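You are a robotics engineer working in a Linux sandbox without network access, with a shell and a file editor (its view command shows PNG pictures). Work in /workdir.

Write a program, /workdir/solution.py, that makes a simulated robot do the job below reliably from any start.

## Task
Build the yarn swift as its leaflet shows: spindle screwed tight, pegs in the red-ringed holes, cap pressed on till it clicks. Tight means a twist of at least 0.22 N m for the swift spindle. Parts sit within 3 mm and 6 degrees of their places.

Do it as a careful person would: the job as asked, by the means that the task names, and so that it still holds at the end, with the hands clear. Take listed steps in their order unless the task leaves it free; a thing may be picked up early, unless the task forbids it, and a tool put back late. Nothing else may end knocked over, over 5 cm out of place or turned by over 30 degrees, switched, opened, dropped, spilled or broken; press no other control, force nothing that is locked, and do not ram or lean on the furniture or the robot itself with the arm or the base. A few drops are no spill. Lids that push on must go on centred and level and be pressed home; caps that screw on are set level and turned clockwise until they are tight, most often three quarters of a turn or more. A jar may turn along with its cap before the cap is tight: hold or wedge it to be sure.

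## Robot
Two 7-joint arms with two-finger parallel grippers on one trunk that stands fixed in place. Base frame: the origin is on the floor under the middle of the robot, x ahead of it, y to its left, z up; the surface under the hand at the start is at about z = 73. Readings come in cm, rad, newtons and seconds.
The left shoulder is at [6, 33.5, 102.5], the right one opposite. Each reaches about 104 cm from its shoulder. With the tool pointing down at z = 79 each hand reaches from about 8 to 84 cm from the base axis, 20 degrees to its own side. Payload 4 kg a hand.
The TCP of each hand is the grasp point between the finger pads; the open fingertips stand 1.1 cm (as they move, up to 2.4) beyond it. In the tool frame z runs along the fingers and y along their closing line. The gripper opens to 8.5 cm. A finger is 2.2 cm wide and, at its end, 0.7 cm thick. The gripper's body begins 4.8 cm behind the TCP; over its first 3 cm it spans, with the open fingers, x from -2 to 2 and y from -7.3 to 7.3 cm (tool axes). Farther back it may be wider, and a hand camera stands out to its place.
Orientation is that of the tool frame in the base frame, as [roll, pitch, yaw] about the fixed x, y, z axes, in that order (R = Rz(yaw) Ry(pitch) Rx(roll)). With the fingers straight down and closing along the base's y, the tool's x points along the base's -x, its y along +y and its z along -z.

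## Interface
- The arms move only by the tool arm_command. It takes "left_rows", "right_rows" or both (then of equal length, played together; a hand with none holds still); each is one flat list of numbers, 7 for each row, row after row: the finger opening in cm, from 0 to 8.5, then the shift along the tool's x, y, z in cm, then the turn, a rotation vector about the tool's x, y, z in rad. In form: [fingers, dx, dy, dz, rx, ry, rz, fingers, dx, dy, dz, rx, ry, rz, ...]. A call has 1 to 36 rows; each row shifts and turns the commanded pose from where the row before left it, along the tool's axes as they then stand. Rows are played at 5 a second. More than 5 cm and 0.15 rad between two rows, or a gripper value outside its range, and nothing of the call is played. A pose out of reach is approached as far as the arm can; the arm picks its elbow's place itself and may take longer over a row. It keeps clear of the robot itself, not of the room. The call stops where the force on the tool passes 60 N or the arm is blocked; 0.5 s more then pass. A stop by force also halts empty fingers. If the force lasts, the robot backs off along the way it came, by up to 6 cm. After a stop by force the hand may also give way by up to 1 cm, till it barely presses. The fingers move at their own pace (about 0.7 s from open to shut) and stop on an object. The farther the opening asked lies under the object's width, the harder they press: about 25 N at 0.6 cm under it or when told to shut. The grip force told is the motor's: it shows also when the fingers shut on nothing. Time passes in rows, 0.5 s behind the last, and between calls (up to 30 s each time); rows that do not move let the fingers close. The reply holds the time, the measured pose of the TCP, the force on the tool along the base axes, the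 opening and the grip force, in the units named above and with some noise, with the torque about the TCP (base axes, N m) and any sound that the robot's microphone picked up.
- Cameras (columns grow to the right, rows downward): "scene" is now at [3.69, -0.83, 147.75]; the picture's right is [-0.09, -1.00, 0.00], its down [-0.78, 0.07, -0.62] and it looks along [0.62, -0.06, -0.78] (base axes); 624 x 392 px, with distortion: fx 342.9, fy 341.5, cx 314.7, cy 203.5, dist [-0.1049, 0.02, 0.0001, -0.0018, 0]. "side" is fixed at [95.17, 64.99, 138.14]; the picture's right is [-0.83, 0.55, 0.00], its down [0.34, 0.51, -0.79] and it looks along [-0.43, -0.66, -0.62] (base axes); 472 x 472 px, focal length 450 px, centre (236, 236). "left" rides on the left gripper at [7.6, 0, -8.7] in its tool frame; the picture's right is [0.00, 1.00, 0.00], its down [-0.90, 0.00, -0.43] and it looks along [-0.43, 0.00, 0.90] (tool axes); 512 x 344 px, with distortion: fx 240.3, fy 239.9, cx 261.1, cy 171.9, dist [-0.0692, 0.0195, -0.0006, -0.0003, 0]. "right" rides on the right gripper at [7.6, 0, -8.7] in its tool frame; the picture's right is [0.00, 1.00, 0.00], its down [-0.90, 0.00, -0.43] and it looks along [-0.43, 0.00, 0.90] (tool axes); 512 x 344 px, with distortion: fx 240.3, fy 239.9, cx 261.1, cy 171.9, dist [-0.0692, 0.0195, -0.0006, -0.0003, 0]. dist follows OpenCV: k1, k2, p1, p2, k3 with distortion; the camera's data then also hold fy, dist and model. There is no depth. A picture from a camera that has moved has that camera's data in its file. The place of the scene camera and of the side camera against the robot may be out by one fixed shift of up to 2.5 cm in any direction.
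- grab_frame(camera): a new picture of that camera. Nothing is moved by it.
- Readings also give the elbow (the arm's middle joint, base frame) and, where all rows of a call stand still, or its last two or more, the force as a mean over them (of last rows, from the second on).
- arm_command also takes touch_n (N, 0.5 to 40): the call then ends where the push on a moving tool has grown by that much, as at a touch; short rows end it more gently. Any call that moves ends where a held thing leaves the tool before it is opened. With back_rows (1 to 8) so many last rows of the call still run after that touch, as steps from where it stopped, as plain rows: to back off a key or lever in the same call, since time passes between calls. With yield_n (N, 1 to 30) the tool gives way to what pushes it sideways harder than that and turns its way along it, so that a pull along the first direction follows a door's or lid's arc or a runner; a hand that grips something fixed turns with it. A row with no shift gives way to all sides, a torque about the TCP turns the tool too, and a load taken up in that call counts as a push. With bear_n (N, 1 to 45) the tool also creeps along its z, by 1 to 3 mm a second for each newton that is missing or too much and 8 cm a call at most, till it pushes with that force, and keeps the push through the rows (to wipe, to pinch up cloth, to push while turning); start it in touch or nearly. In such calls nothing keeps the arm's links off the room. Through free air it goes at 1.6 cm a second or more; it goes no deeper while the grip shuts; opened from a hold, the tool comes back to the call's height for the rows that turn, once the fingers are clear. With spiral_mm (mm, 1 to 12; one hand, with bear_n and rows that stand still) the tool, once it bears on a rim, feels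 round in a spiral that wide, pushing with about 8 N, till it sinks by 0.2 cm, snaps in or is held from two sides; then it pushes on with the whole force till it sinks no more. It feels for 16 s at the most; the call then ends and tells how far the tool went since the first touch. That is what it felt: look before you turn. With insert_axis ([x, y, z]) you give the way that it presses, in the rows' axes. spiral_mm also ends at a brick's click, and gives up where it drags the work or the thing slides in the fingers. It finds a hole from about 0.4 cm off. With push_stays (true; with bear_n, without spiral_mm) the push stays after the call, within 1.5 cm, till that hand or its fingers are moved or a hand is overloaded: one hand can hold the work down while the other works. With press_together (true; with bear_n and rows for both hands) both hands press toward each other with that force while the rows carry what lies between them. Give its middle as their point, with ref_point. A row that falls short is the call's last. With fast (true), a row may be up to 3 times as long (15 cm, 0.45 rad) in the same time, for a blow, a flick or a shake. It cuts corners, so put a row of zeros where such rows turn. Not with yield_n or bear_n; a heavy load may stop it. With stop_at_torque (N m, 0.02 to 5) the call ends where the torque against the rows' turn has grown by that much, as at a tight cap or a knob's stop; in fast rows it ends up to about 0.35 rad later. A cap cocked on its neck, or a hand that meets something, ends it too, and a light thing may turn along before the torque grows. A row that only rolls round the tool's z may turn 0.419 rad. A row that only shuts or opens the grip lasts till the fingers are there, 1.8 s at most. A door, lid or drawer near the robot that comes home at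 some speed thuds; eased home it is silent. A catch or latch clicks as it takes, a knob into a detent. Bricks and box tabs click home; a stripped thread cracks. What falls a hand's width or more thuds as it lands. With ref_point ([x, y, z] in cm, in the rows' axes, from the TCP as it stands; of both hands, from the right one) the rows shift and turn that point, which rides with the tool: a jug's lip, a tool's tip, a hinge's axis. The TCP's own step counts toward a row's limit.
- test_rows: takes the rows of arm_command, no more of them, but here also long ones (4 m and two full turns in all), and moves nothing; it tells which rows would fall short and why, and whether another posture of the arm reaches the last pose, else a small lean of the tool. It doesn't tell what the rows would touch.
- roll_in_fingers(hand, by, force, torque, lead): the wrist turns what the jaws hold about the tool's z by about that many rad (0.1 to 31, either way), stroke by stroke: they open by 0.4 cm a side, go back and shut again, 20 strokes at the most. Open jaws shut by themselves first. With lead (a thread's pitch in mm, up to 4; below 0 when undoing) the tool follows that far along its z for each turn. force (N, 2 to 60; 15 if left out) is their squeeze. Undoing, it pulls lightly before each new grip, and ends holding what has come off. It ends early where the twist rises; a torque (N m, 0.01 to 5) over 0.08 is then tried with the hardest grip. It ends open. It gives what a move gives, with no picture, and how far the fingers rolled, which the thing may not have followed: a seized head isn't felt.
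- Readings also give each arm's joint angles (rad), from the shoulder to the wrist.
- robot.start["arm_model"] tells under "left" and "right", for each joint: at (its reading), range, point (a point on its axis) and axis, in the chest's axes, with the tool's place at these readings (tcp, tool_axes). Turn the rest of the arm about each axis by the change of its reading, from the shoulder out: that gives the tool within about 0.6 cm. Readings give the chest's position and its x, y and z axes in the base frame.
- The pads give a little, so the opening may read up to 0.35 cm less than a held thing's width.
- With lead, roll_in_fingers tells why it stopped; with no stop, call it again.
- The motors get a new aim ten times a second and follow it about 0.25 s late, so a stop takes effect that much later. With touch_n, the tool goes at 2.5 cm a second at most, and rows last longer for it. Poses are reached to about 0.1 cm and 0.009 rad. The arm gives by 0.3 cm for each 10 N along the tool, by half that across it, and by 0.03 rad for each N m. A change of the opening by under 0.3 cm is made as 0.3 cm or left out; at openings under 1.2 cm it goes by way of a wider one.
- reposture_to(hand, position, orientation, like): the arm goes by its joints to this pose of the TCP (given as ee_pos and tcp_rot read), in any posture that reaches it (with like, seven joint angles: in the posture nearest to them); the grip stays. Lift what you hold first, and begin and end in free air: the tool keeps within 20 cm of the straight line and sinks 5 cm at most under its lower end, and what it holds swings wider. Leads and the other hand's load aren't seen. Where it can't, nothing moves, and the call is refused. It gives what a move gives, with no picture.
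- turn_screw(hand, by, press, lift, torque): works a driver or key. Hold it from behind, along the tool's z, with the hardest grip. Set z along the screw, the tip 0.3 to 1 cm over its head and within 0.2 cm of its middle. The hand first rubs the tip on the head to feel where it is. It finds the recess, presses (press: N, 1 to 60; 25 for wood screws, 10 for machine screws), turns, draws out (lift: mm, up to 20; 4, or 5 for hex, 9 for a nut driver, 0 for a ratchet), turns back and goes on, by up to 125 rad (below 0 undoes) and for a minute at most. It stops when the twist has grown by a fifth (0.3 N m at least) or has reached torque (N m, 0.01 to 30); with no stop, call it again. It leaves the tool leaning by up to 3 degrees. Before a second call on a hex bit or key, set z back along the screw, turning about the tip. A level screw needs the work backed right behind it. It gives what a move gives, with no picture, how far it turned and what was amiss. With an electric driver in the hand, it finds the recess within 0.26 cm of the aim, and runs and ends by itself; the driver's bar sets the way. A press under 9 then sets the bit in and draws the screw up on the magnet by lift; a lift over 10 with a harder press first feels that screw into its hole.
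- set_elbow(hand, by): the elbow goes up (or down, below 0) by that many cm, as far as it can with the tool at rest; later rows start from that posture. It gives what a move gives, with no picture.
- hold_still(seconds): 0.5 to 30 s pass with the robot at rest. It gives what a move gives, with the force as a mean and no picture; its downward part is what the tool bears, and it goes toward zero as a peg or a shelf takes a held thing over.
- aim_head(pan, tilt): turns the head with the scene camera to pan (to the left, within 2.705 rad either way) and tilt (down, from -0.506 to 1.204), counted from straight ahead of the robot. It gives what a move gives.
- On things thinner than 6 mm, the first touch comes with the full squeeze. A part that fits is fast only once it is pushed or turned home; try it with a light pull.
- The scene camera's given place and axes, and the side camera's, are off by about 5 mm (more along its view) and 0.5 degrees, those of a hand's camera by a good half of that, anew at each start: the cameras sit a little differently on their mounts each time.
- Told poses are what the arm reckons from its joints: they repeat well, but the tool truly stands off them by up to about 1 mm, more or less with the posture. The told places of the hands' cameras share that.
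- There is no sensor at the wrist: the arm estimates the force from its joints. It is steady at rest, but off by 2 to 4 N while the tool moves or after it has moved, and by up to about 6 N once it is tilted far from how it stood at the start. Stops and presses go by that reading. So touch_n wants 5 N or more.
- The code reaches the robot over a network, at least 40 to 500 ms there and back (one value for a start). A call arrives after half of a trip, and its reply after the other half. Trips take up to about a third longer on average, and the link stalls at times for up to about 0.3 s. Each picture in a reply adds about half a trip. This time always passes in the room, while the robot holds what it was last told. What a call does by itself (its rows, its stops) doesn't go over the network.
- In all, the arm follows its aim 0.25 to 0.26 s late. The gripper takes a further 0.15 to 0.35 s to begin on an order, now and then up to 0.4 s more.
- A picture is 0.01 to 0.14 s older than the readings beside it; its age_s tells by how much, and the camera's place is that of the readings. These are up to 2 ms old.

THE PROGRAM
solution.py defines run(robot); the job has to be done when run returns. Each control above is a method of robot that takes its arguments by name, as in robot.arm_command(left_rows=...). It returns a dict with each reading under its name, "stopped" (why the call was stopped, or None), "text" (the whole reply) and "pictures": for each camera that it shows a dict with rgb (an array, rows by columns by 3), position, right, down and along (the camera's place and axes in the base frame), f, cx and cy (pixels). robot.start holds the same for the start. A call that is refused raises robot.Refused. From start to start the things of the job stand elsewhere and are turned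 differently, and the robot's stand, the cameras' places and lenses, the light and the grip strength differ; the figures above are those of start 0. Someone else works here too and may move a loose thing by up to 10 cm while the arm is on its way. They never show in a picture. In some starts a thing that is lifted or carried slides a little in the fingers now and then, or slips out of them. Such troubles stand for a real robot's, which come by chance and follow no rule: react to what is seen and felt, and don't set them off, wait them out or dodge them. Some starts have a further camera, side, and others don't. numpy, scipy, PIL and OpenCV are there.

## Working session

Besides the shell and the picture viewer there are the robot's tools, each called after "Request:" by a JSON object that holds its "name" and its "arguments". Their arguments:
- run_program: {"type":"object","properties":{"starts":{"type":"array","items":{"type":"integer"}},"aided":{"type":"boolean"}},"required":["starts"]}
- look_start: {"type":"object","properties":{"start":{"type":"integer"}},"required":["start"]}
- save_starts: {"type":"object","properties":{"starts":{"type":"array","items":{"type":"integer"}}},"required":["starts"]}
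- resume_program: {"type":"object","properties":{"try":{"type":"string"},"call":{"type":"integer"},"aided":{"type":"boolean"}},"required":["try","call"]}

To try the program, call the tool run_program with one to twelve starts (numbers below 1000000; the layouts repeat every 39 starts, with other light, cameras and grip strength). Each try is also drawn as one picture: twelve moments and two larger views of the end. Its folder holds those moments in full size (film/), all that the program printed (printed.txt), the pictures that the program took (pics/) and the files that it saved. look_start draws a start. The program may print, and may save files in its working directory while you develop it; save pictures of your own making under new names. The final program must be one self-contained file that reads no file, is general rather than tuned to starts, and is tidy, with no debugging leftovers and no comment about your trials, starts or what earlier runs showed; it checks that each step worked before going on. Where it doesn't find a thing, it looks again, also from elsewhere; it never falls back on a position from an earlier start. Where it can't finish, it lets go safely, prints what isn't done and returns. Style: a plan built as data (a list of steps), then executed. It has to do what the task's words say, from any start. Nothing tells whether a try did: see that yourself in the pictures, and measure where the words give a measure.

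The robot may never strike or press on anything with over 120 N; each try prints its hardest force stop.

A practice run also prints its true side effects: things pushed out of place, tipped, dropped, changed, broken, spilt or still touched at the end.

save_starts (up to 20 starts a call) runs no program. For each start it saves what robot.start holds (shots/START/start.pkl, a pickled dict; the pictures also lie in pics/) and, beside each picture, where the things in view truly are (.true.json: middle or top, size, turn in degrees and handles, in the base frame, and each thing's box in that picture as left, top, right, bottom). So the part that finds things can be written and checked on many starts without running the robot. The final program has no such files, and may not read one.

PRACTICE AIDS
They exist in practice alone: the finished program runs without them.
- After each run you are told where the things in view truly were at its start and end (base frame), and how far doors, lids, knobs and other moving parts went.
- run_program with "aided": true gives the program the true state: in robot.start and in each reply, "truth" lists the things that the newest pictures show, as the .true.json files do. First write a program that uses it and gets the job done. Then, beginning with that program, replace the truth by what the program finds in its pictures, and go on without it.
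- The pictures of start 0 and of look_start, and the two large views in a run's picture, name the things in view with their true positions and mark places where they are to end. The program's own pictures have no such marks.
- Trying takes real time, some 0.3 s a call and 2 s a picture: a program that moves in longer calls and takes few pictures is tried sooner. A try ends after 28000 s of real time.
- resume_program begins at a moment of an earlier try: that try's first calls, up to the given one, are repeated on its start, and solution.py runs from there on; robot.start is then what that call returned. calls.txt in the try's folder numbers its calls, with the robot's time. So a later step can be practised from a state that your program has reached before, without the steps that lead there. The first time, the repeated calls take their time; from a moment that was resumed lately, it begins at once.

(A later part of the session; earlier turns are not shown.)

View /tmp/m0.png

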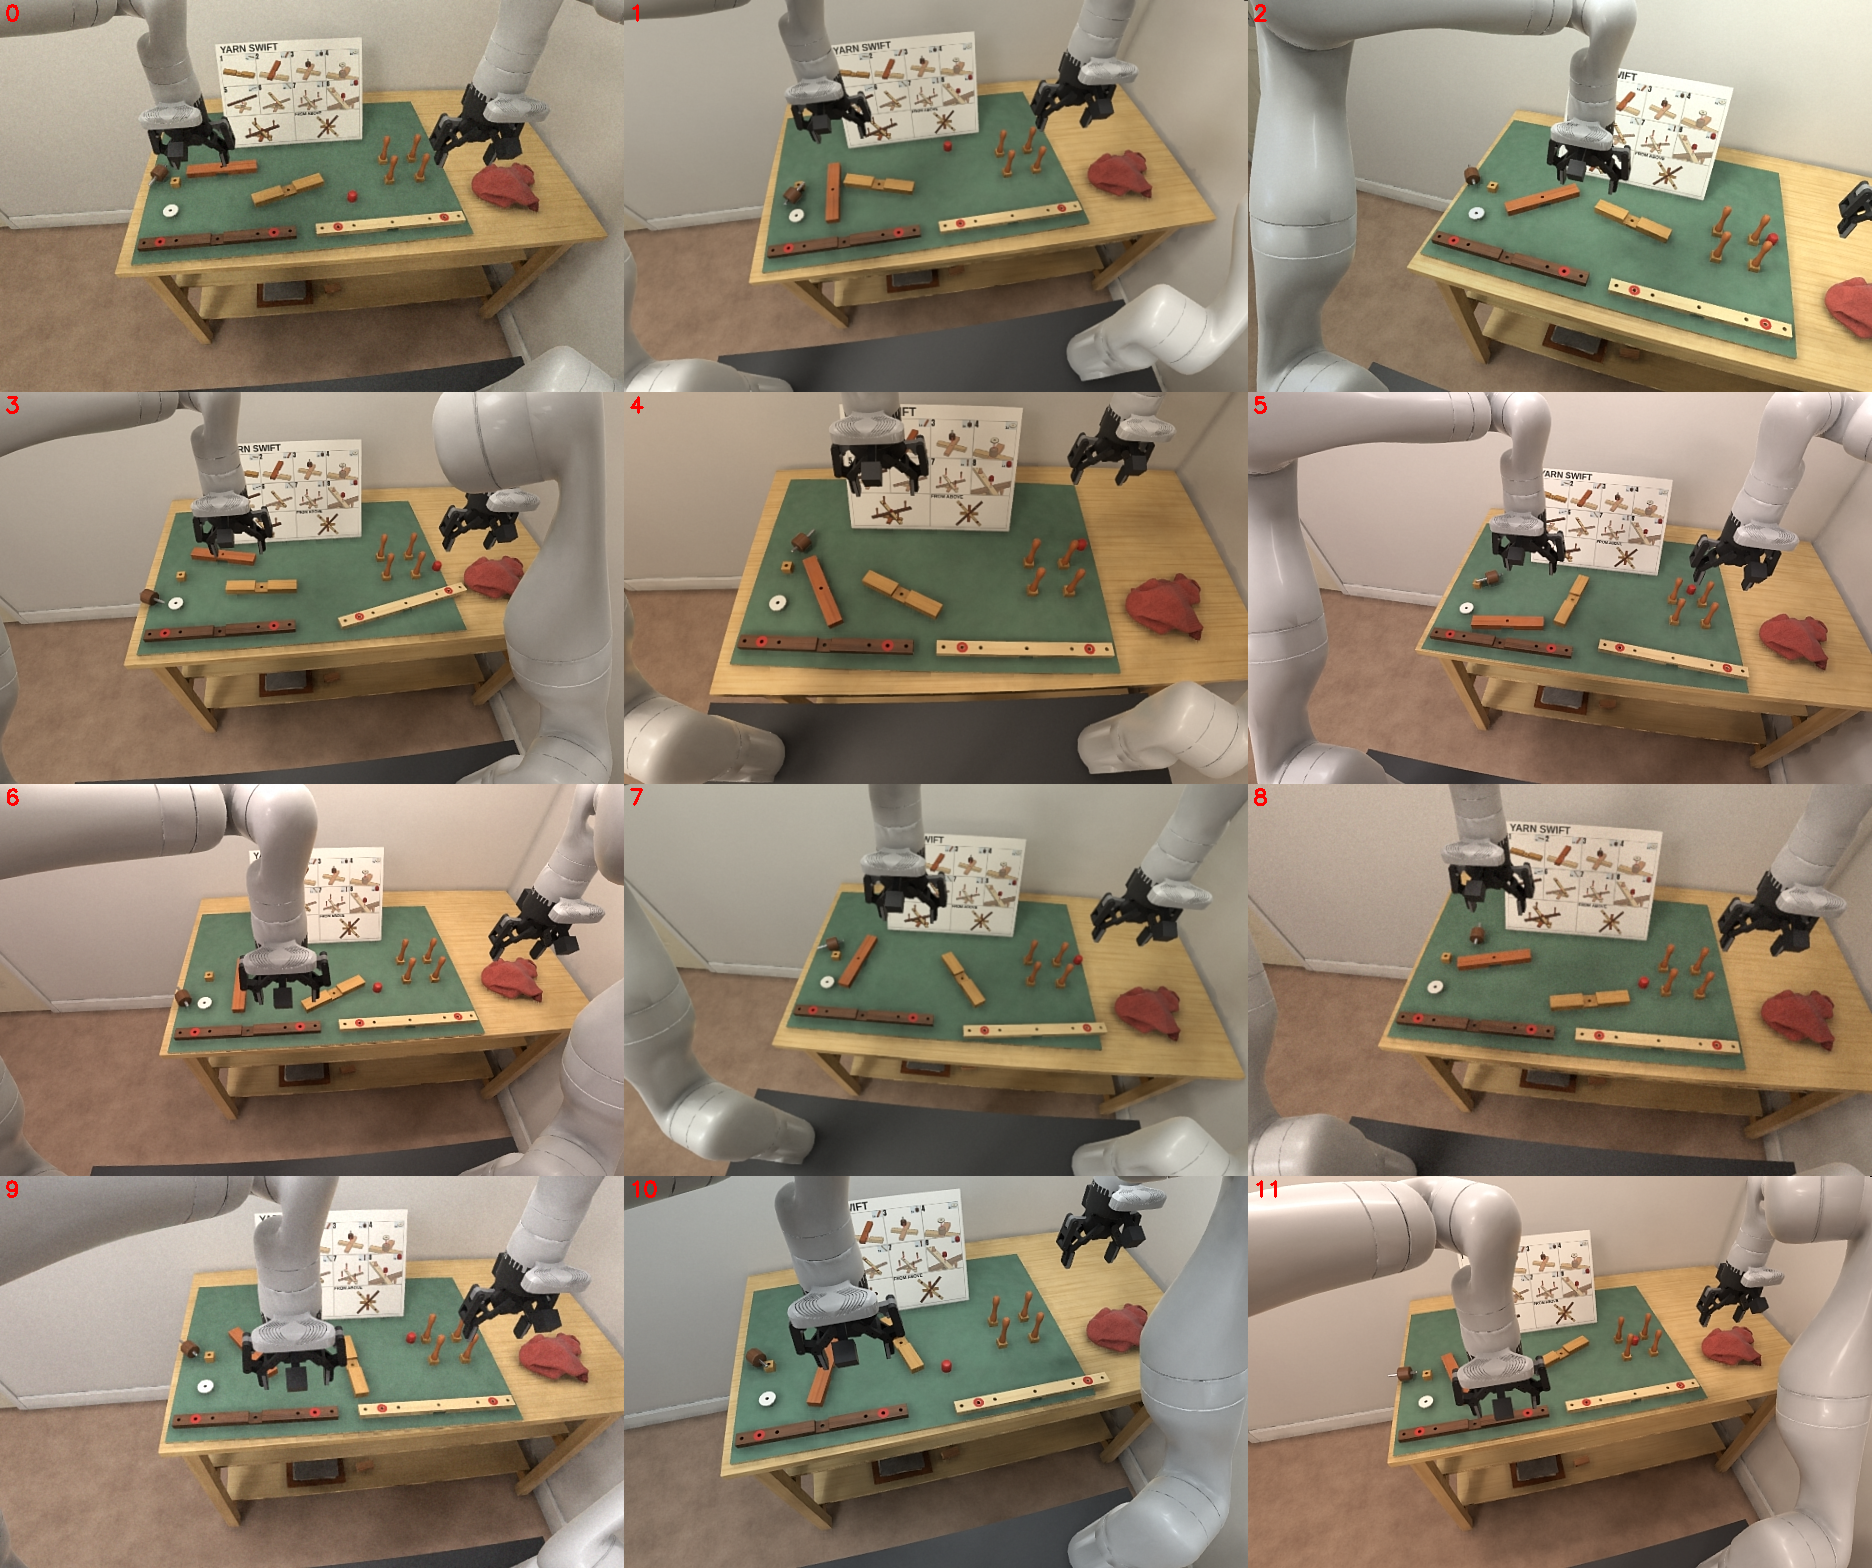

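View /tmp/l.png

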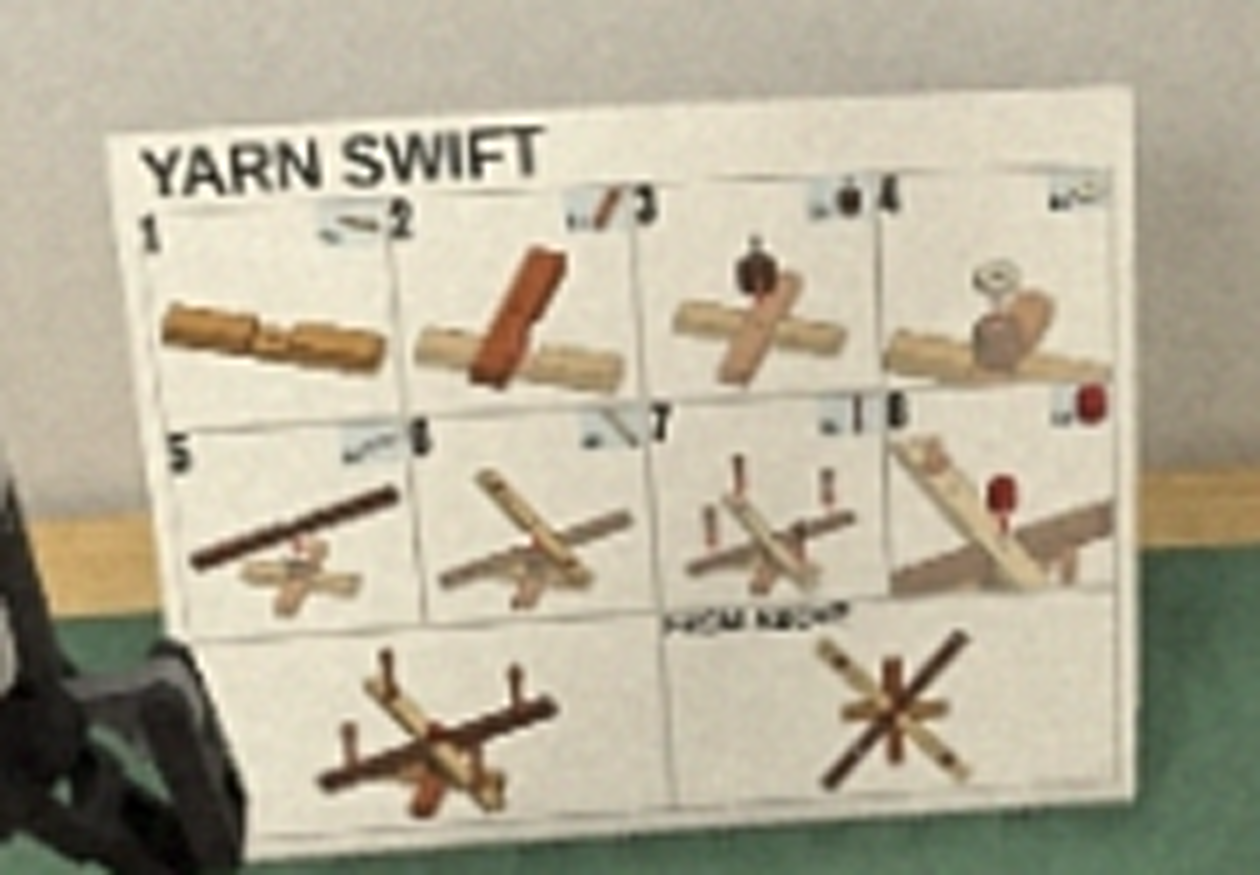

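```bash
cd /workdir; cat > /tmp/a.py <<'E'
import pickle, json, glob, numpy as np
for n in range(39):
    T={}
    s=pickle.load(open(f'shots/{n}/start.pkl','rb'))
    fs=sorted(glob.glob(f'shots/{n}/pics/*.true.json'))
    for f in fs:
        for t in json.load(open(f))['things']:
            T[(t['name'],tuple(t.get('centre',t.get('top',[0]))))]=t
    w=[t for t in T.values() if 'washer' in t['name']][0]
    b=[t for t in T.values() if t['name']=='green work board']
    out=[]
    for k in sorted(T):
        t=T[k]
        if 'size' not in t or 'board' in t['name'] or 'leaf' in t['name']: continue
        p=t['centre']
        out.append(f"{t['name'].split()[0 if 'arm' in t['name'] else -1][:4]}({p[0]:.0f},{p[1]:.0f}"+(f",{t['yaw']:.0f}" if 'peg' not in t['name'] and 'cap' not in t['name'] else '')+f"{',t%d'%t['tilt'] if t['tilt'] else ''})")
    print(n,b[0]['centre'] if b else None,w['centre'][2],len(fs),' '.join(out))
    if n==1: print([t for t in T.values() if 'leaf' in t['name']])
    names=set(k[0] for k in T)
print(names)
for n in range(39):
    s=pickle.load(open(f'shots/{n}/start.pkl','rb'))
    print(n,s['left_ee_pos'],s['left_tcp_rot'],s['right_ee_pos'],s['right_tcp_rot'],s['chest position'],s['head pan, tilt'],s['pictures']['left']['f'],s['pictures']['left']['rgb'].shape)
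E
python3 /tmp/a.py
```

```text
0 [75.0, -3.3, 74.4] 74.9 4 dark(50,18,-89) pale(52,-26,-89) cap(61,-17) bar(74,19,92) peg(67,-28) peg(67,-38) peg(75,-28) peg(75,-37) foot(65,0,-71) spin(73,37,174,t90) wash(60,31,-89)
1 [65.4, -2.8, 74.4] 74.9 4 dark(41,19,-88) pale(42,-25,-88) cap(70,-12) bar(57,22,2) peg(57,-28) peg(57,-37) peg(65,-28) peg(65,-37) foot(58,9,73) spin(57,33,146,t86) wash(50,32,-88)
[{'name': 'yarn swift leaflet', 'centre': [84.4, -2.3, 87.2], 'size': [42.0, 19.3, 26.5], 'yaw': -88.0, 'tilt': 0, 'foot_top_z': [73.9, 100.4], 'box': [0, 230, 154, 472]}]
2 [71.0, 8.2, 74.4] 74.9 4 dark(47,30,-91) pale(47,-14,-91) cap(71,-30) bar(67,29,128) peg(62,-26) peg(62,-17) peg(70,-26) peg(70,-17) foot(67,4,76) spin(70,51,15,t90) wash(57,43,-91)
3 [74.4, -3.4, 74.4] 74.9 4 dark(50,19,-90) pale(54,-31,-76) cap(68,-45) bar(78,20,76) peg(65,-37) peg(65,-28) peg(73,-37) peg(73,-28) foot(64,8,-94) spin(62,38,-27,t90) wash(60,32,-90)
4 [51.8, 0.2, 74.4] 74.9 4 dark(29,23,-93) pale(27,-21,-93) cap(55,-40) bar(43,26,26) peg(41,-33) peg(42,-24) peg(49,-34) peg(50,-25) foot(41,7,-120) spin(57,32,-51,t90) wash(39,36,-93)
5 [72.3, 2.8, 74.4] 74.9 4 dark(48,25,-90) pale(50,-21,-95) cap(76,-28) bar(55,24,-82) peg(63,-31) peg(63,-22) peg(71,-31) peg(71,-22) foot(66,8,-14) spin(70,34,-59,t87) wash(58,38,-90)
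6 None 74.9 4 dark(48,14,-90) pale(48,-30,-90) cap(61,-23) bar(65,17,0) peg(64,-42) peg(64,-33) peg(72,-42) peg(72,-33) foot(60,-10,116) spin(60,34,3,t90) wash(58,27,-90)
7 [62.8, 2.5, 74.4] 74.9 4 dark(39,24,-90) pale(38,-23,-84) cap(64,-39) bar(58,30,167) peg(54,-32) peg(54,-23) peg(62,-32) peg(62,-22) foot(53,-2,32) spin(62,40,126,t90) wash(49,37,-90)
8 [64.9, 3.3, 74.4] 74.9 4 dark(41,25,-90) pale(41,-19,-90) cap(58,-16) bar(62,25,-75) peg(56,-22) peg(56,-31) peg(64,-22) peg(64,-31) foot(51,-2,-78) spin(70,32,-10,t90) wash(51,38,-90)
9 None 74.9 4 dark(50,10,-91) pale(49,-34,-91) cap(72,-33) bar(71,12,32) peg(64,-46) peg(64,-37) peg(72,-46) peg(72,-37) foot(64,-15,5) spin(73,29,22,t90) wash(60,23,-91)
10 None 74.9 4 dark(45,14,-91) pale(43,-35,-90) cap(55,-17) bar(61,13,-18) peg(59,-42) peg(59,-33) peg(67,-42) peg(67,-33) foot(65,-7,-165) spin(68,30,55,t86) wash(55,27,-91)
11 None 74.9 4 dark(54,10,-90) pale(55,-34,-90) cap(76,-42) bar(72,15,17) peg(70,-46) peg(70,-37) peg(78,-46) peg(78,-37) foot(75,-17,-65) spin(76,30,80,t90) wash(64,23,-90)
12 [69.5, -3.1, 74.4] 74.9 4 dark(45,19,-90) pale(49,-23,82) cap(75,-20) bar(72,25,112) peg(60,-28) peg(61,-37) peg(68,-28) peg(69,-37) foot(56,8,-87) spin(53,38,-44,t90) wash(55,32,-90)
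13 None 74.9 4 dark(54,10,-89) pale(54,-34,-89) cap(59,-38) bar(78,9,56) peg(69,-37) peg(69,-46) peg(77,-37) peg(77,-46) foot(72,-16,145) spin(69,30,-91,t90) wash(63,23,-89)
14 [55.9, -2.9, 74.4] 74.9 4 dark(28,22,-91) pale(32,-25,-91) cap(53,-20) bar(45,24,-174) peg(47,-37) peg(47,-28) peg(55,-37) peg(55,-28) foot(39,-7,88) spin(34,37,121,t90) wash(42,32,-91)
15 [70.8, -12.8, 74.4] 74.9 4 dark(48,10,-92) pale(46,-34,-92) cap(69,-53) bar(68,11,-122) peg(61,-46) peg(61,-38) peg(69,-47) peg(69,-38) foot(64,-16,99) spin(72,29,79,t90) wash(58,23,-92)
16 [53.2, -2.8, 74.4] 74.9 4 dark(29,19,-90) pale(29,-25,-90) cap(38,-25) bar(53,19,135) peg(44,-37) peg(44,-28) peg(52,-37) peg(52,-28) foot(39,-7,71) spin(48,38,81,t90) wash(39,32,-90)
17 None 74.9 4 dark(49,8,-88) pale(51,-36,-88) cap(60,-54) bar(76,16,-87) peg(66,-38) peg(66,-47) peg(74,-38) peg(74,-47) foot(67,-8,48) spin(68,29,-10,t90) wash(59,22,-88)
18 [73.5, 3.0, 74.4] 74.9 4 dark(50,25,-90) pale(59,-4,92) cap(58,-36) bar(66,28,0) peg(64,-31) peg(64,-22) peg(72,-31) peg(72,-22) foot(70,-2,85) spin(73,37,91,t90) wash(60,38,-90)
19 None 74.9 4 dark(47,16,-90) pale(50,-29,-90) cap(74,-49) bar(69,13,-12) peg(64,-41) peg(64,-32) peg(72,-41) peg(72,-32) foot(70,-10,148) spin(78,27,-143,t90) wash(60,28,-90)
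20 [68.5, 3.1, 74.4] 74.9 4 dark(45,25,-90) pale(44,-19,-90) cap(60,-17) bar(64,23,49) peg(59,-31) peg(59,-22) peg(67,-31) peg(67,-22) foot(65,-2,178) spin(66,43,-132,t90) wash(55,38,-90)
21 None 74.9 4 dark(54,15,-90) pale(53,-35,83) cap(60,-26) bar(70,35,177) peg(70,-41) peg(70,-32) peg(78,-41) peg(78,-32) foot(67,-3,145) spin(68,19,2,t90) wash(64,28,-90)
22 [72.8, 7.7, 74.4] 74.9 4 dark(49,30,-91) pale(53,-15,101) cap(78,-33) bar(70,34,-64) peg(63,-26) peg(64,-17) peg(71,-26) peg(72,-17) foot(70,4,64) spin(81,34,-142,t90) wash(59,43,-91)
23 [75.5, -9.0, 74.4] 74.9 4 dark(52,13,-91) pale(79,-30,91) cap(72,-29) bar(70,18,16) peg(66,-43) peg(66,-34) peg(74,-43) peg(74,-34) foot(71,-0,17) spin(76,33,-120,t90) wash(62,26,-91)
24 None 74.9 4 dark(43,13,86) pale(43,-29,-91) cap(71,-50) bar(64,17,-165) peg(58,-42) peg(58,-33) peg(66,-42) peg(66,-33) foot(65,-9,36) spin(61,30,-15,t90) wash(54,27,-91)
25 [66.3, 2.4, 74.4] 74.9 4 dark(43,25,-92) pale(42,-19,-92) cap(60,-14) bar(58,28,-179) peg(56,-31) peg(56,-22) peg(64,-32) peg(64,-22) foot(68,7,62) spin(71,34,56,t90) wash(54,38,-92)
26 [70.3, -7.0, 74.4] 74.9 4 dark(47,15,-91) pale(46,-29,-91) cap(66,-23) bar(69,13,-124) peg(61,-41) peg(61,-32) peg(69,-41) peg(69,-32) foot(57,-11,-47) spin(72,31,-75,t90) wash(57,28,-91)
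27 None 74.9 4 dark(51,24,-89) pale(50,-25,-86) cap(62,-20) bar(67,27,1) peg(66,-23) peg(66,-32) peg(74,-23) peg(74,-32) foot(74,14,-44) spin(78,36,100,t90) wash(61,37,-89)
28 [59.6, 0.8, 74.4] 74.9 4 dark(36,23,-91) pale(35,-21,-91) cap(56,-16) bar(56,25,-171) peg(50,-33) peg(50,-24) peg(58,-33) peg(58,-24) foot(57,11,-4) spin(59,32,-15,t90) wash(46,36,-91)
29 None 74.9 4 dark(52,10,-90) pale(61,-26,91) cap(74,-53) bar(72,10,2) peg(67,-46) peg(67,-37) peg(75,-46) peg(75,-37) foot(77,-8,-84) spin(79,24,84,t90) wash(62,23,-90)
30 None 74.9 4 dark(55,9,-91) pale(57,-42,88) cap(68,-61,t180) bar(78,17,9) peg(69,-47) peg(69,-38) peg(77,-47) peg(77,-38) foot(69,-6,-117) spin(79,26,173,t90) wash(65,22,-91)
31 None 74.9 4 dark(53,15,-90) pale(49,-31,-91) cap(72,-37) bar(74,13,122) peg(68,-41) peg(68,-32) peg(76,-42) peg(76,-32) foot(61,-12,65) spin(76,29,-99,t90) wash(63,28,-90)
32 [73.5, 3.0, 74.4] 74.9 4 dark(50,25,-90) pale(50,-19,-90) cap(55,-15) bar(66,25,-44) peg(64,-31) peg(64,-22) peg(72,-31) peg(72,-22) foot(65,5,4) spin(72,44,2,t90) wash(60,38,-90)
33 [70.0, 1.7, 74.4] 74.9 4 dark(46,24,-91) pale(48,-18,84) cap(58,-8) bar(65,31,-4) peg(60,-32) peg(60,-23) peg(68,-32) peg(68,-23) foot(74,9,96) spin(65,42,-115,t90) wash(57,37,-91)
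34 [63.8, -7.8, 74.4] 74.9 4 dark(40,15,-92) pale(39,-29,-92) cap(65,-24) bar(68,24,-76) peg(54,-42) peg(54,-33) peg(62,-42) peg(62,-33) foot(55,2,-64) spin(58,28,-173,t86) wash(51,28,-92)
35 [65.7, -2.3, 74.4] 74.9 4 dark(42,20,-89) pale(43,-28,-77) cap(64,-18) bar(62,22,40) peg(57,-27) peg(57,-36) peg(65,-27) peg(65,-36) foot(54,2,168) spin(64,37,-176,t90) wash(51,33,-89)
36 None 74.9 4 dark(50,14,-93) pale(48,-29,-93) cap(76,-44) bar(67,17,-3) peg(62,-42) peg(63,-33) peg(70,-43) peg(71,-34) foot(70,-13,102) spin(78,25,31,t90) wash(61,27,-93)
37 [71.6, 0.5, 74.4] 74.9 4 dark(50,25,-96) pale(47,-23,83) cap(65,-10) bar(69,26,0) peg(59,-32) peg(60,-24) peg(67,-33) peg(68,-24) foot(67,6,-16) spin(70,32,-101,t86) wash(61,37,-96)
38 [68.5, -7.0, 74.4] 74.9 4 dark(44,15,-90) pale(53,-23,-95) cap(77,-38) bar(54,14,77) peg(60,-41) peg(60,-32) peg(68,-41) peg(68,-32) foot(71,-8,-105) spin(72,14,86,t90) wash(54,28,-90)
{'skein peg', 'swift spindle', 'yarn swift leaflet', 'short cross bar', 'pale swift arm', 'green work board', 'swift foot', 'white nylon washer', 'dark swift arm', 'red spindle cap'}
0 [51.92, 16.2, 99.95] [-3.14, 0.002, -3.137] [44.02, -31.88, 104.68] [3.141, 0.0, -3.142] [0.0, -0.0, 102.47] [-0.089, 0.901] 240.3 (344, 512, 3)
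1 [52.63, 13.52, 99.66] [3.141, 0.0, -3.138] [44.69, -30.94, 104.42] [3.142, 0.002, -3.141] [0.02, -0.0, 102.48] [-0.143, 0.977] 240.3 (344, 512, 3)
2 [52.63, 13.67, 99.0] [-3.141, 0.0, -3.14] [50.38, -33.99, 103.13] [-3.142, 0.002, -3.14] [0.02, 0.0, 102.47] [0.295, 0.834] 240.3 (344, 512, 3)
3 [53.45, 9.76, 99.88] [-3.14, -0.002, -3.14] [50.01, -37.87, 100.84] [-3.142, 0.0, -3.142] [0.0, 0.02, 102.48] [-0.094, 0.899] 240.3 (344, 512, 3)
4 [45.44, 7.08, 103.88] [3.141, 0.0, -3.14] [52.9, -33.61, 99.53] [-3.142, 0.0, -3.14] [-0.02, -0.01, 102.49] [-0.01, 1.065] 240.3 (344, 512, 3)
5 [52.13, 15.48, 100.35] [3.142, 0.002, 3.142] [49.47, -22.61, 104.9] [-3.142, 0.004, 3.142] [-0.0, 0.01, 102.48] [0.157, 0.836] 240.3 (344, 512, 3)
6 [37.5, 2.17, 103.15] [-3.14, -0.002, -3.141] [44.6, -43.97, 104.06] [3.14, 0.0, -3.14] [-0.01, -0.01, 102.46] [-0.068, 0.885] 240.3 (344, 512, 3)
7 [44.9, 9.89, 106.25] [3.14, 0.0, -3.14] [44.21, -31.64, 105.13] [-3.141, 0.0, 3.141] [0.02, -0.01, 102.48] [0.091, 0.995] 240.3 (344, 512, 3)
8 [51.36, 17.65, 103.32] [3.142, 0.0, -3.14] [46.17, -28.73, 103.87] [-3.141, 0.002, 3.141] [-0.01, -0.0, 102.48] [0.11, 0.946] 240.3 (344, 512, 3)
9 [37.6, 0.21, 103.56] [-3.14, 0.0, -3.142] [42.93, -33.42, 105.55] [3.14, 0.002, 3.14] [-0.01, 0.01, 102.48] [-0.091, 0.901] 240.3 (344, 512, 3)
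10 [37.59, 1.57, 105.23] [-3.142, 0.0, -3.14] [51.65, -43.32, 105.26] [-3.141, 0.002, -3.14] [0.01, -0.03, 102.48] [-0.229, 0.955] 240.3 (344, 512, 3)
11 [37.61, 0.37, 102.41] [3.141, 0.0, -3.14] [54.81, -51.58, 98.92] [3.141, 0.002, 3.141] [0.01, -0.01, 102.48] [-0.216, 0.86] 240.3 (344, 512, 3)
12 [53.73, 7.98, 103.33] [-3.141, 0.0, 3.142] [46.99, -27.27, 102.73] [-3.142, 0.0, 3.141] [0.0, -0.01, 102.47] [-0.049, 0.911] 240.3 (344, 512, 3)
13 [37.63, 0.68, 99.22] [-3.142, 0.0, 3.142] [49.38, -51.65, 105.51] [3.141, 0.002, 3.141] [0.01, 0.01, 102.49] [-0.192, 0.867] 240.3 (344, 512, 3)
14 [37.41, 4.22, 102.13] [-3.142, 0.0, 3.141] [44.15, -31.76, 105.34] [3.142, 0.0, 3.141] [0.01, -0.01, 102.49] [-0.003, 1.061] 240.3 (344, 512, 3)
15 [37.59, -1.89, 101.14] [3.142, 0.0, -3.14] [41.24, -47.3, 105.41] [3.142, 0.0, 3.142] [0.01, 0.01, 102.47] [-0.14, 0.902] 240.3 (344, 512, 3)
16 [37.62, 1.44, 104.37] [3.141, 0.002, 3.141] [42.88, -45.82, 108.91] [-3.138, -0.002, 3.138] [0.01, 0.01, 102.49] [-0.164, 1.084] 240.3 (344, 512, 3)
17 [37.62, -1.1, 103.84] [3.142, 0.0, -3.142] [48.75, -50.41, 98.97] [3.141, 0.0, -3.14] [-0.01, -0.0, 102.48] [-0.188, 0.899] 240.3 (344, 512, 3)
18 [52.4, 14.38, 100.12] [-3.141, 0.0, -3.141] [47.05, -27.25, 108.94] [-3.141, 0.002, -3.142] [0.02, 0.0, 102.5] [0.129, 0.895] 240.3 (344, 512, 3)
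19 [37.61, -0.57, 103.18] [-3.141, 0.0, -3.141] [46.99, -39.88, 104.5] [-3.142, -0.002, 3.142] [-0.0, 0.01, 102.47] [-0.169, 0.927] 240.3 (344, 512, 3)
20 [45.39, 7.33, 108.7] [3.141, 0.0, -3.14] [52.56, -34.15, 99.45] [3.141, 0.002, 3.142] [0.01, 0.01, 102.49] [-0.002, 0.918] 240.3 (344, 512, 3)
21 [45.05, 9.28, 108.9] [3.142, 0.0, 3.142] [50.42, -37.29, 101.96] [3.142, 0.002, 3.142] [0.01, 0.01, 102.48] [-0.126, 0.873] 240.3 (344, 512, 3)
22 [53.07, 11.73, 102.04] [-3.14, 0.002, -3.14] [48.14, -25.24, 107.08] [3.141, 0.0, -3.14] [0.02, -0.01, 102.49] [0.304, 0.845] 240.3 (344, 512, 3)
23 [44.6, 11.09, 103.4] [3.141, 0.002, 3.141] [56.91, -38.67, 100.39] [-3.141, 0.002, 3.142] [-0.01, -0.0, 102.47] [-0.075, 0.864] 240.3 (344, 512, 3)
24 [37.37, 4.33, 106.01] [3.142, 0.0, -3.14] [44.33, -42.81, 108.81] [-3.141, 0.001, -3.14] [-0.01, -0.01, 102.48] [-0.178, 0.942] 240.3 (344, 512, 3)
25 [51.95, 15.9, 101.27] [3.14, 0.0, -3.14] [49.82, -21.8, 103.62] [3.14, 0.002, 3.141] [-0.01, -0.01, 102.48] [0.009, 0.946] 240.3 (344, 512, 3)
26 [37.52, 2.78, 100.98] [3.14, 0.0, -3.142] [49.83, -38.07, 98.72] [3.142, 0.0, -3.142] [0.01, -0.02, 102.47] [-0.049, 0.929] 240.3 (344, 512, 3)
27 [44.8, 10.35, 106.39] [-3.142, 0.0, 3.142] [37.14, -68.6, 102.38] [3.141, 0.002, -3.141] [0.01, -0.0, 102.47] [0.056, 0.892] 240.3 (344, 512, 3)
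28 [52.07, 15.62, 99.82] [3.141, 0.0, -3.14] [48.22, -25.21, 105.22] [3.141, 0.002, 3.142] [0.02, 0.0, 102.48] [0.117, 1.019] 240.3 (344, 512, 3)
29 [37.41, 3.54, 102.64] [-3.14, 0.0, 3.14] [48.91, -39.19, 104.34] [-3.141, 0.001, -3.141] [-0.01, -0.01, 102.47] [-0.155, 0.871] 240.3 (344, 512, 3)
30 [37.53, 2.63, 100.56] [-3.141, 0.0, -3.142] [49.89, -45.71, 99.59] [-3.142, 0.0, -3.14] [-0.0, 0.01, 102.49] [-0.176, 0.855] 240.3 (344, 512, 3)
31 [37.58, 0.99, 101.71] [-3.14, 0.001, 3.14] [50.92, -36.62, 99.83] [3.141, 0.002, -3.14] [0.01, 0.01, 102.49] [-0.129, 0.859] 240.3 (344, 512, 3)
32 [53.18, 11.4, 98.87] [3.141, 0.0, 3.142] [48.08, -25.4, 104.3] [3.14, 0.0, -3.142] [-0.02, -0.02, 102.48] [0.086, 0.918] 240.3 (344, 512, 3)
33 [51.17, 18.33, 98.24] [3.142, 0.0, 3.141] [47.7, -26.02, 105.33] [3.141, 0.0, -3.14] [-0.0, -0.01, 102.49] [0.031, 0.895] 240.3 (344, 512, 3)
34 [53.15, 11.36, 98.87] [3.142, 0.0, -3.14] [46.19, -40.32, 109.07] [3.141, 0.002, -3.141] [0.01, -0.0, 102.49] [0.014, 1.002] 240.3 (344, 512, 3)
35 [52.62, 13.54, 103.34] [-3.142, 0.0, -3.14] [45.47, -29.92, 103.16] [-3.142, 0.0, 3.141] [-0.0, -0.0, 102.47] [-0.18, 0.967] 240.3 (344, 512, 3)
36 [37.62, 0.83, 103.56] [-3.141, 0.002, 3.142] [54.67, -51.7, 100.07] [3.141, 0.002, -3.14] [0.01, -0.01, 102.48] [-0.065, 0.89] 240.3 (344, 512, 3)
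37 [44.66, 10.88, 103.23] [-3.142, 0.0, -3.14] [48.67, -24.25, 102.62] [3.141, 0.002, -3.141] [0.01, -0.0, 102.47] [-0.017, 0.927] 240.3 (344, 512, 3)
38 [53.32, 10.51, 100.21] [-3.141, 0.0, 3.142] [45.03, -30.46, 108.57] [-3.141, 0.002, -3.14] [0.0, -0.01, 102.49] [-0.033, 0.913] 240.3 (344, 512, 3)
```

View /tmp/m1.png

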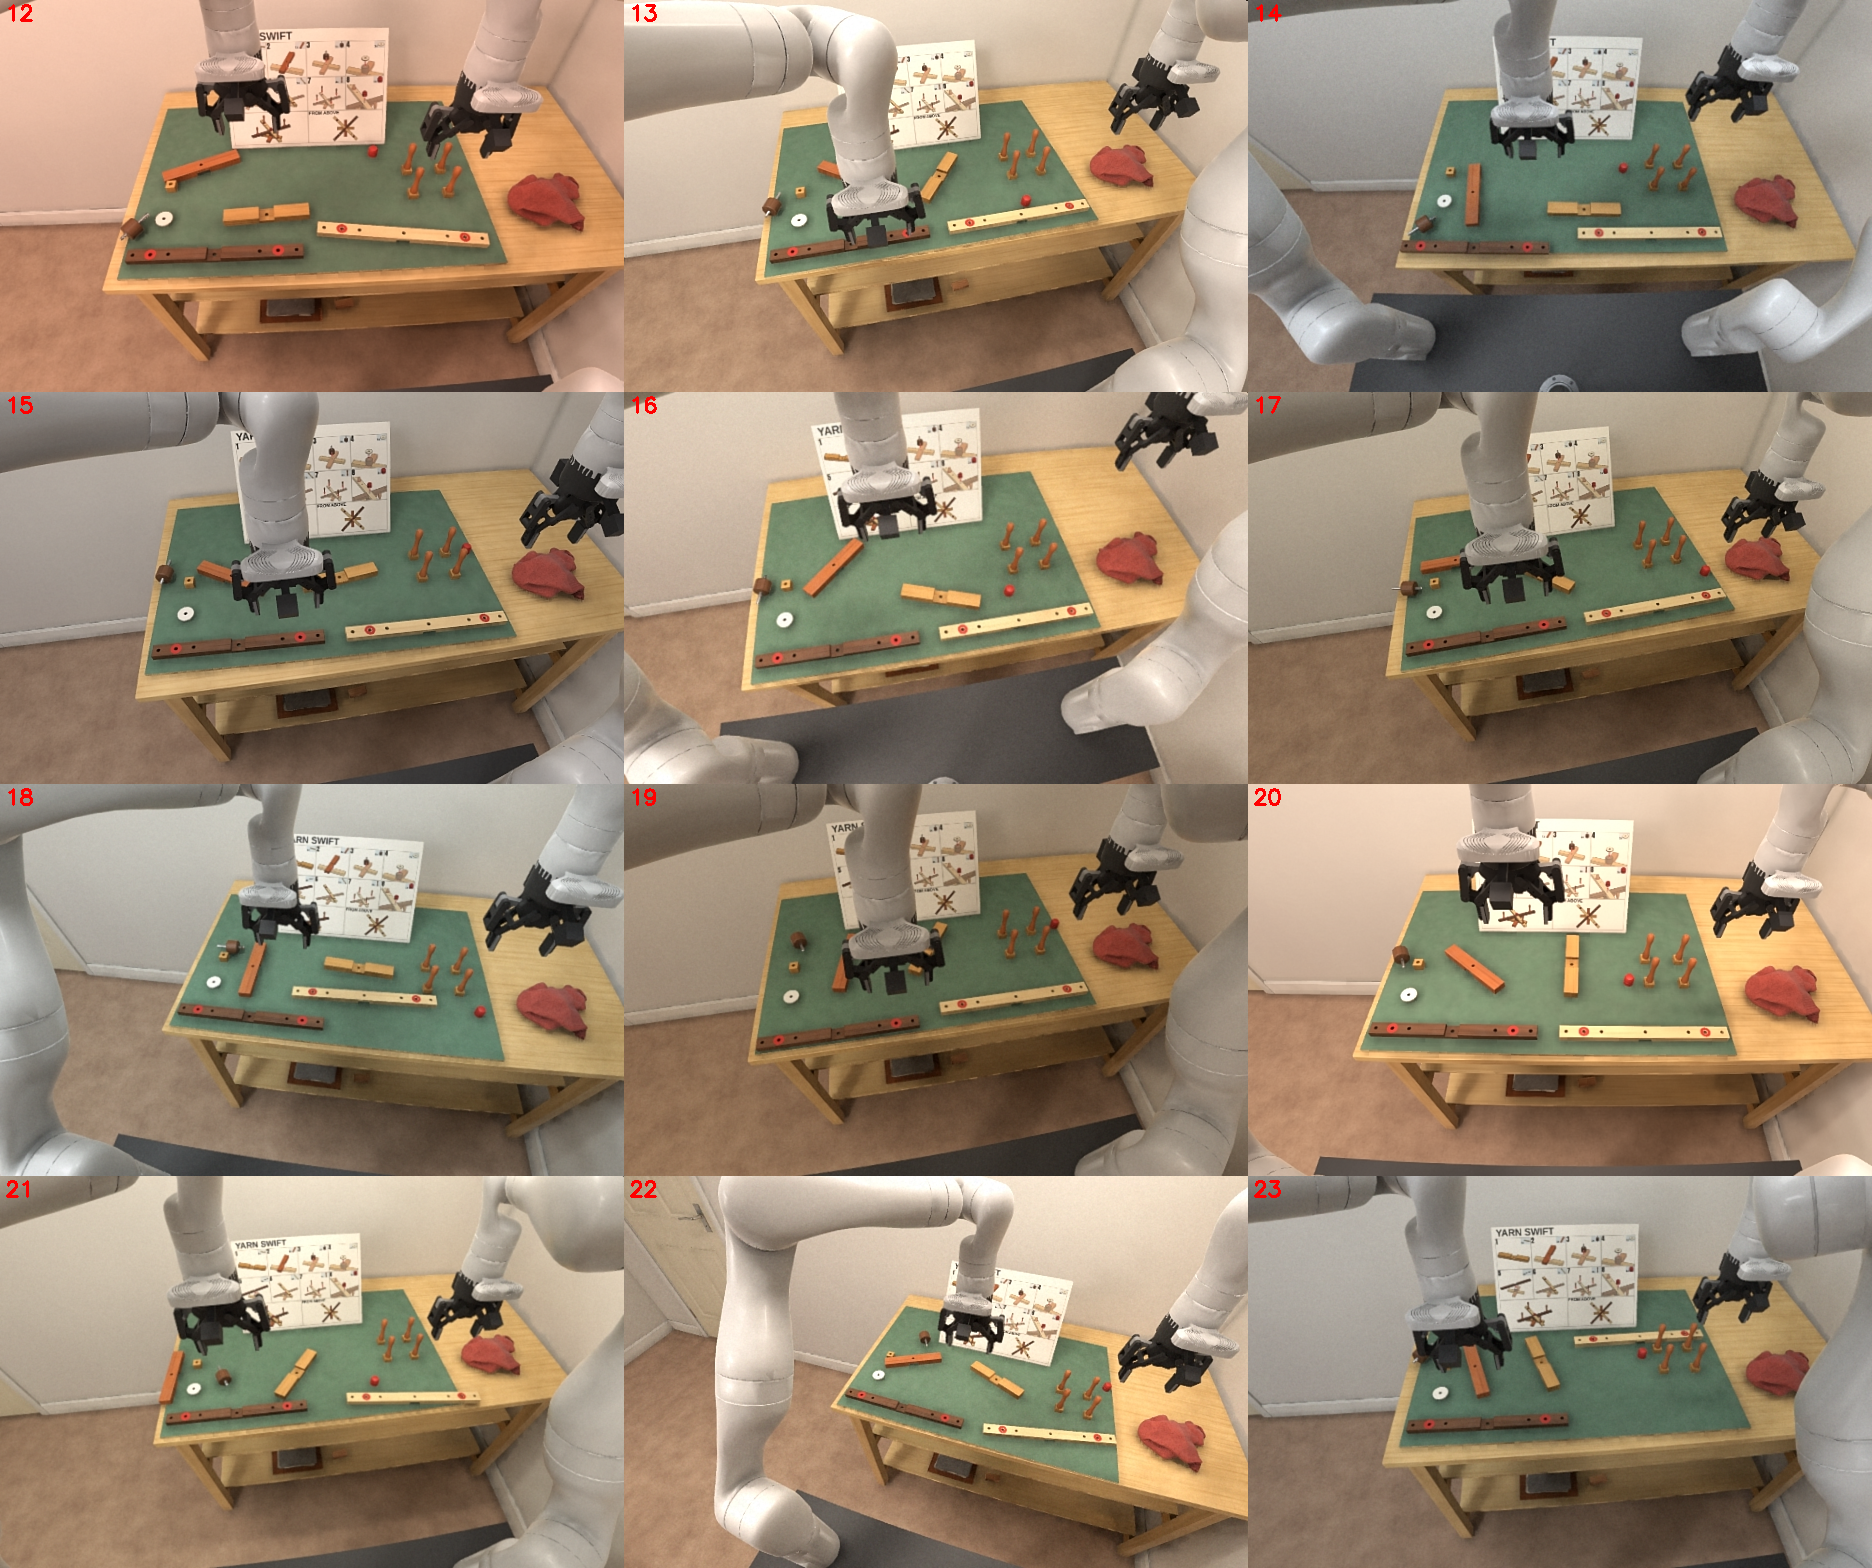

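```bash
mkdir -p /workdir/dev; cd /workdir; cat > solution.py <<'E'
import numpy as np, time, pickle, cv2
from scipy.spatial.transform import Rotation as Rot
def pose(r,h):
    return np.array(r[h+'_ee_pos'],float), Rot.from_euler('xyz',r[h+'_tcp_rot']).as_matrix()
def down(yaw=0,tilt=0):
    return Rot.from_euler('z',yaw,degrees=True).as_matrix()@Rot.from_euler('y',-tilt,degrees=True).as_matrix()@np.diag([-1.,1,-1])
def rows(p0,R0,p1,R1,w):
    rv=Rot.from_matrix(R0.T@R1).as_rotvec()
    n=int(max(1,np.ceil(np.linalg.norm(p1-p0)/4.5),np.ceil(np.linalg.norm(rv)/0.14)))
    out=[];R=R0
    for i in range(n):
        out+= [w,*(R.T@(p1-p0)/n),*(rv/n)]
        R=R@Rot.from_rotvec(rv/n).as_matrix()
    return [float(x) for x in out]
def run(robot):
    S={'r':robot.start}
    print(robot.start.keys()); print([m for m in dir(robot) if not m.startswith('_')])
    shots=[]
    def go(h,p,R,w=8.5):
        p0,R0=pose(S['r'],h)
        t=time.time()
        r=robot.arm_command(**{h+'_rows':rows(p0,R0,np.array(p,float),R,w)})
        S['r']=r
        p1,R1=pose(r,h)
        print(h,'err',np.round(p1-p,2),np.round(Rot.from_matrix(R1@R.T).as_rotvec(),3),list(r.get('pictures',{})),r['stopped'],round(time.time()-t,2),r['time'],r[h+'_joint angles'])
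        return r
    def look(h,target,dist,yaw=0,tilt=0):
        R=down(yaw,tilt)
        cam=np.array(target)-dist*(R@np.array([-0.43,0,0.9]))
        p=cam-R@np.array([7.6,0,-8.7])
        r=go(h,p,R)
        t=time.time()
        g=robot.grab_frame(camera=h)
        print('grab',round(time.time()-t,2),list(g.keys()) if not shots else '',g.get('time'))
        shots.append(g['pictures'][h])
        return r,g
    r,g=look('left',[87,-3,88],28,0,30); print(r['text']); print(g['text'])
    look('left',[85,6,90],20,0,30)
    look('left',[85,-10,90],20,0,30)
    go('left',[60,10,95],down())
    look('left',[65,0,75],20)
    look('left',[74,19,75],20)
    look('left',[71,35,76],20)
    look('left',[72.6,36.9,76],17,-60,0)
    look('left',[72.6,36.9,76],18,-90,20)
    look('left',[60,31,75],18,0,20)
    look('left',[50.5,18,75],20,0,20)
    look('right',[51.6,-26,75],20,0,20)
    look('right',[61,-17,75],18,0,20)
    go('right',[55,-28,92],down())
    look('right',[67,-28.5,79],22,0,30)
    print(robot.test_rows(right_rows=[8.5,-40,0,0,0,0,0])['text'])
    pickle.dump(shots,open('shots.pkl','wb'))
E
```

```text
(no output)
```

Request:
{"name": "run_program", "arguments": {"starts": [0], "aided": true}}

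```text
start 0: the program ran to its end; ended at 30 s after 29 calls; force stops 0; side effects: none; picture: runs/003_start0/film.png
truly, at the start (base frame, cm): swift foot middle [64.9, 0.1, 74.9], turned -71.0 degrees; short cross bar middle [74.4, 18.9, 74.9], turned 92.0 degrees; white nylon washer middle [60.1, 31.4, 74.9], turned -89.0 degrees; dark swift arm middle [50.5, 18.1, 74.7], turned -89.0 degrees; pale swift arm middle [51.6, -25.9, 74.7], turned -89.0 degrees; skein peg middle [66.7, -28.5, 78.9], turned -89.0 degrees; skein peg middle [66.9, -37.5, 78.9], turned -89.0 degrees; skein peg middle [74.7, -28.3, 78.9], turned -89.0 degrees; skein peg middle [74.9, -37.3, 78.9], turned -89.0 degrees; swift spindle middle [72.6, 36.9, 76.0], turned 174.0 degrees; red spindle cap middle [61.2, -17.0, 75.2], turned -147.0 degrees; green work board middle [75.0, -3.3, 74.4], turned -89.0 degrees
truly, at the end (base frame, cm): swift foot middle [64.9, 0.1, 74.9], turned -71.0 degrees; short cross bar middle [74.4, 18.9, 74.9], turned 92.0 degrees; white nylon washer middle [60.1, 31.4, 74.9], turned -89.0 degrees; dark swift arm middle [50.5, 18.1, 74.7], turned -89.0 degrees; pale swift arm middle [51.6, -25.9, 74.7], turned -89.0 degrees; skein peg middle [66.7, -28.5, 78.9], turned -89.0 degrees; skein peg middle [66.9, -37.5, 78.9], turned -89.0 degrees; skein peg middle [74.7, -28.3, 78.9], turned -89.0 degrees; skein peg middle [74.9, -37.3, 78.9], turned -89.0 degrees; swift spindle middle [72.6, 36.9, 76.0], turned 174.0 degrees; red spindle cap middle [61.2, -17.0, 75.2], turned -147.0 degrees; green work board middle [75.0, -3.3, 74.4], turned -89.0 degrees; red jumper middle [62.5, -62.4, 75.3], its own corners (two of the hem,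 then the upper outer ends) [[59.4, -56.2, 73.3], [71.4, -71.1, 73.3], [62.9, -69.6, 76.5], [59.7, -60.5, 73.1]], the middle of its top edge [68.8, -62.4, 73.4], 18% lying open; yarn swift leaflet middle [94.1, -2.8, 87.2], turned -89.0 degrees
ment: [0.01, -0.01, -0.07]
right_width: 8.51
right_grasp_force: 0.1
right_joint angles: [-0.888, 0.663, -1.599, 1.625, 0.663, 1.545, 2.403]
right_elbow: [21.11, -53.41, 136.0]
left joints allow a turn about the tool's z of: [0.698, -5.934]
chest position: [0.0, -0.0, 102.47]
chest axes: [[1.0, 0.0, 0.0], [0.0, 1.0, 0.0], [0.0, 0.0, 1.0]]
head pan, tilt: [-0.089, 0.901]
taken
left err [ 0.06 -0.07 -0.01] [ 0.003 -0.002 -0.004] [] None 1.93 3.9 [0.319, 0.923, -0.335, 0.801, 0.586, 1.016, 2.477]
grab 0.91  None
left err [-0.12  2.97 -0.06] [-0.001 -0.005 -0.002] [] None 3.26 6.8 [0.599, 1.258, -0.276, 0.04, 0.569, 1.403, 2.548]
grab 1.37  None
left err [0.02 0.09 0.  ] [-0.004 -0.     0.002] [] None 2.9 9.2 [0.187, 0.782, -0.466, 1.073, 0.326, 1.353, 2.538]
left err [-0.03  0.01  0.07] [-0.004  0.002  0.002] [] None 2.22 11.3 [0.38, 1.082, -0.419, 0.782, 0.375, 1.333, 2.461]
grab 0.96  None
left err [ 0.06 -0.19  0.05] [ 0.001 -0.    -0.   ] [] None 2.44 13.7 [0.096, 1.145, -0.426, 0.639, 0.393, 1.41, 2.794]
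grab 1.32  None
left err [ 0.06  0.02 -0.03] [ 0.001 -0.    -0.   ] [] None 2.04 15.9 [-0.206, 1.005, -0.454, 0.937, 0.398, 1.272, 2.969]
grab 0.85  None
left err [-1.61 -0.84  1.75] [ 0.004 -0.004  0.639] [] None 3.12 18.9 [-0.396, 1.428, -1.686, 0.873, 1.539, 1.751, 3.063]
grab 1.52  None
left err [-1.48 -3.8   1.34] [0.312 0.198 1.151] [] None 0.9 19.7 [-0.396, 1.429, -1.684, 0.873, 1.539, 1.751, 3.063]
grab 0.9  None
left err [-0.13  0.02  0.01] [-0.001 -0.001  0.001] [] None 2.02 21.6 [-0.702, 1.127, -1.354, 1.946, 1.571, 1.098, 1.866]
grab 0.97  None
left err [-0.01  0.02  0.  ] [-0.003  0.    -0.001] [] None 1.7 23.1 [-0.368, 1.012, -1.389, 2.169, 1.546, 1.185, 1.332]
grab 0.86  None
right err [0.06 0.01 0.  ] [-0.003  0.002  0.002] [] None 2.07 25.0 [-0.469, 0.672, -0.979, 2.218, 1.435, 0.648, 1.58]
grab 1.38  None
right err [-0.06  0.03  0.02] [-0.002  0.005  0.003] [] None 1.45 26.4 [-0.204, 0.887, -0.935, 1.806, 1.316, 0.833, 1.733]
grab 0.84  None
right err [-0.11 -0.03  0.03] [ 0.011 -0.012 -0.001] [] None 1.53 27.9 [-0.536, 0.874, -1.222, 1.531, 0.838, 1.318, 2.367]
right err [ 0.04 -0.16 -0.01] [-0.009  0.007 -0.006] [] None 1.8 29.5 [-0.501, 0.702, -0.925, 1.977, 1.459, 0.621, 1.758]
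grab 1.06  None
right hand would fall short: row 1 (row 1: joint 4, 7 at its end (1 is at the shoulder); short by 6.5 cm and 0.0 rad; no clear posture reaches the last pose from here; it does with the tool turned by [0.0, -0.524, 0.0] rad about the base axes)
```

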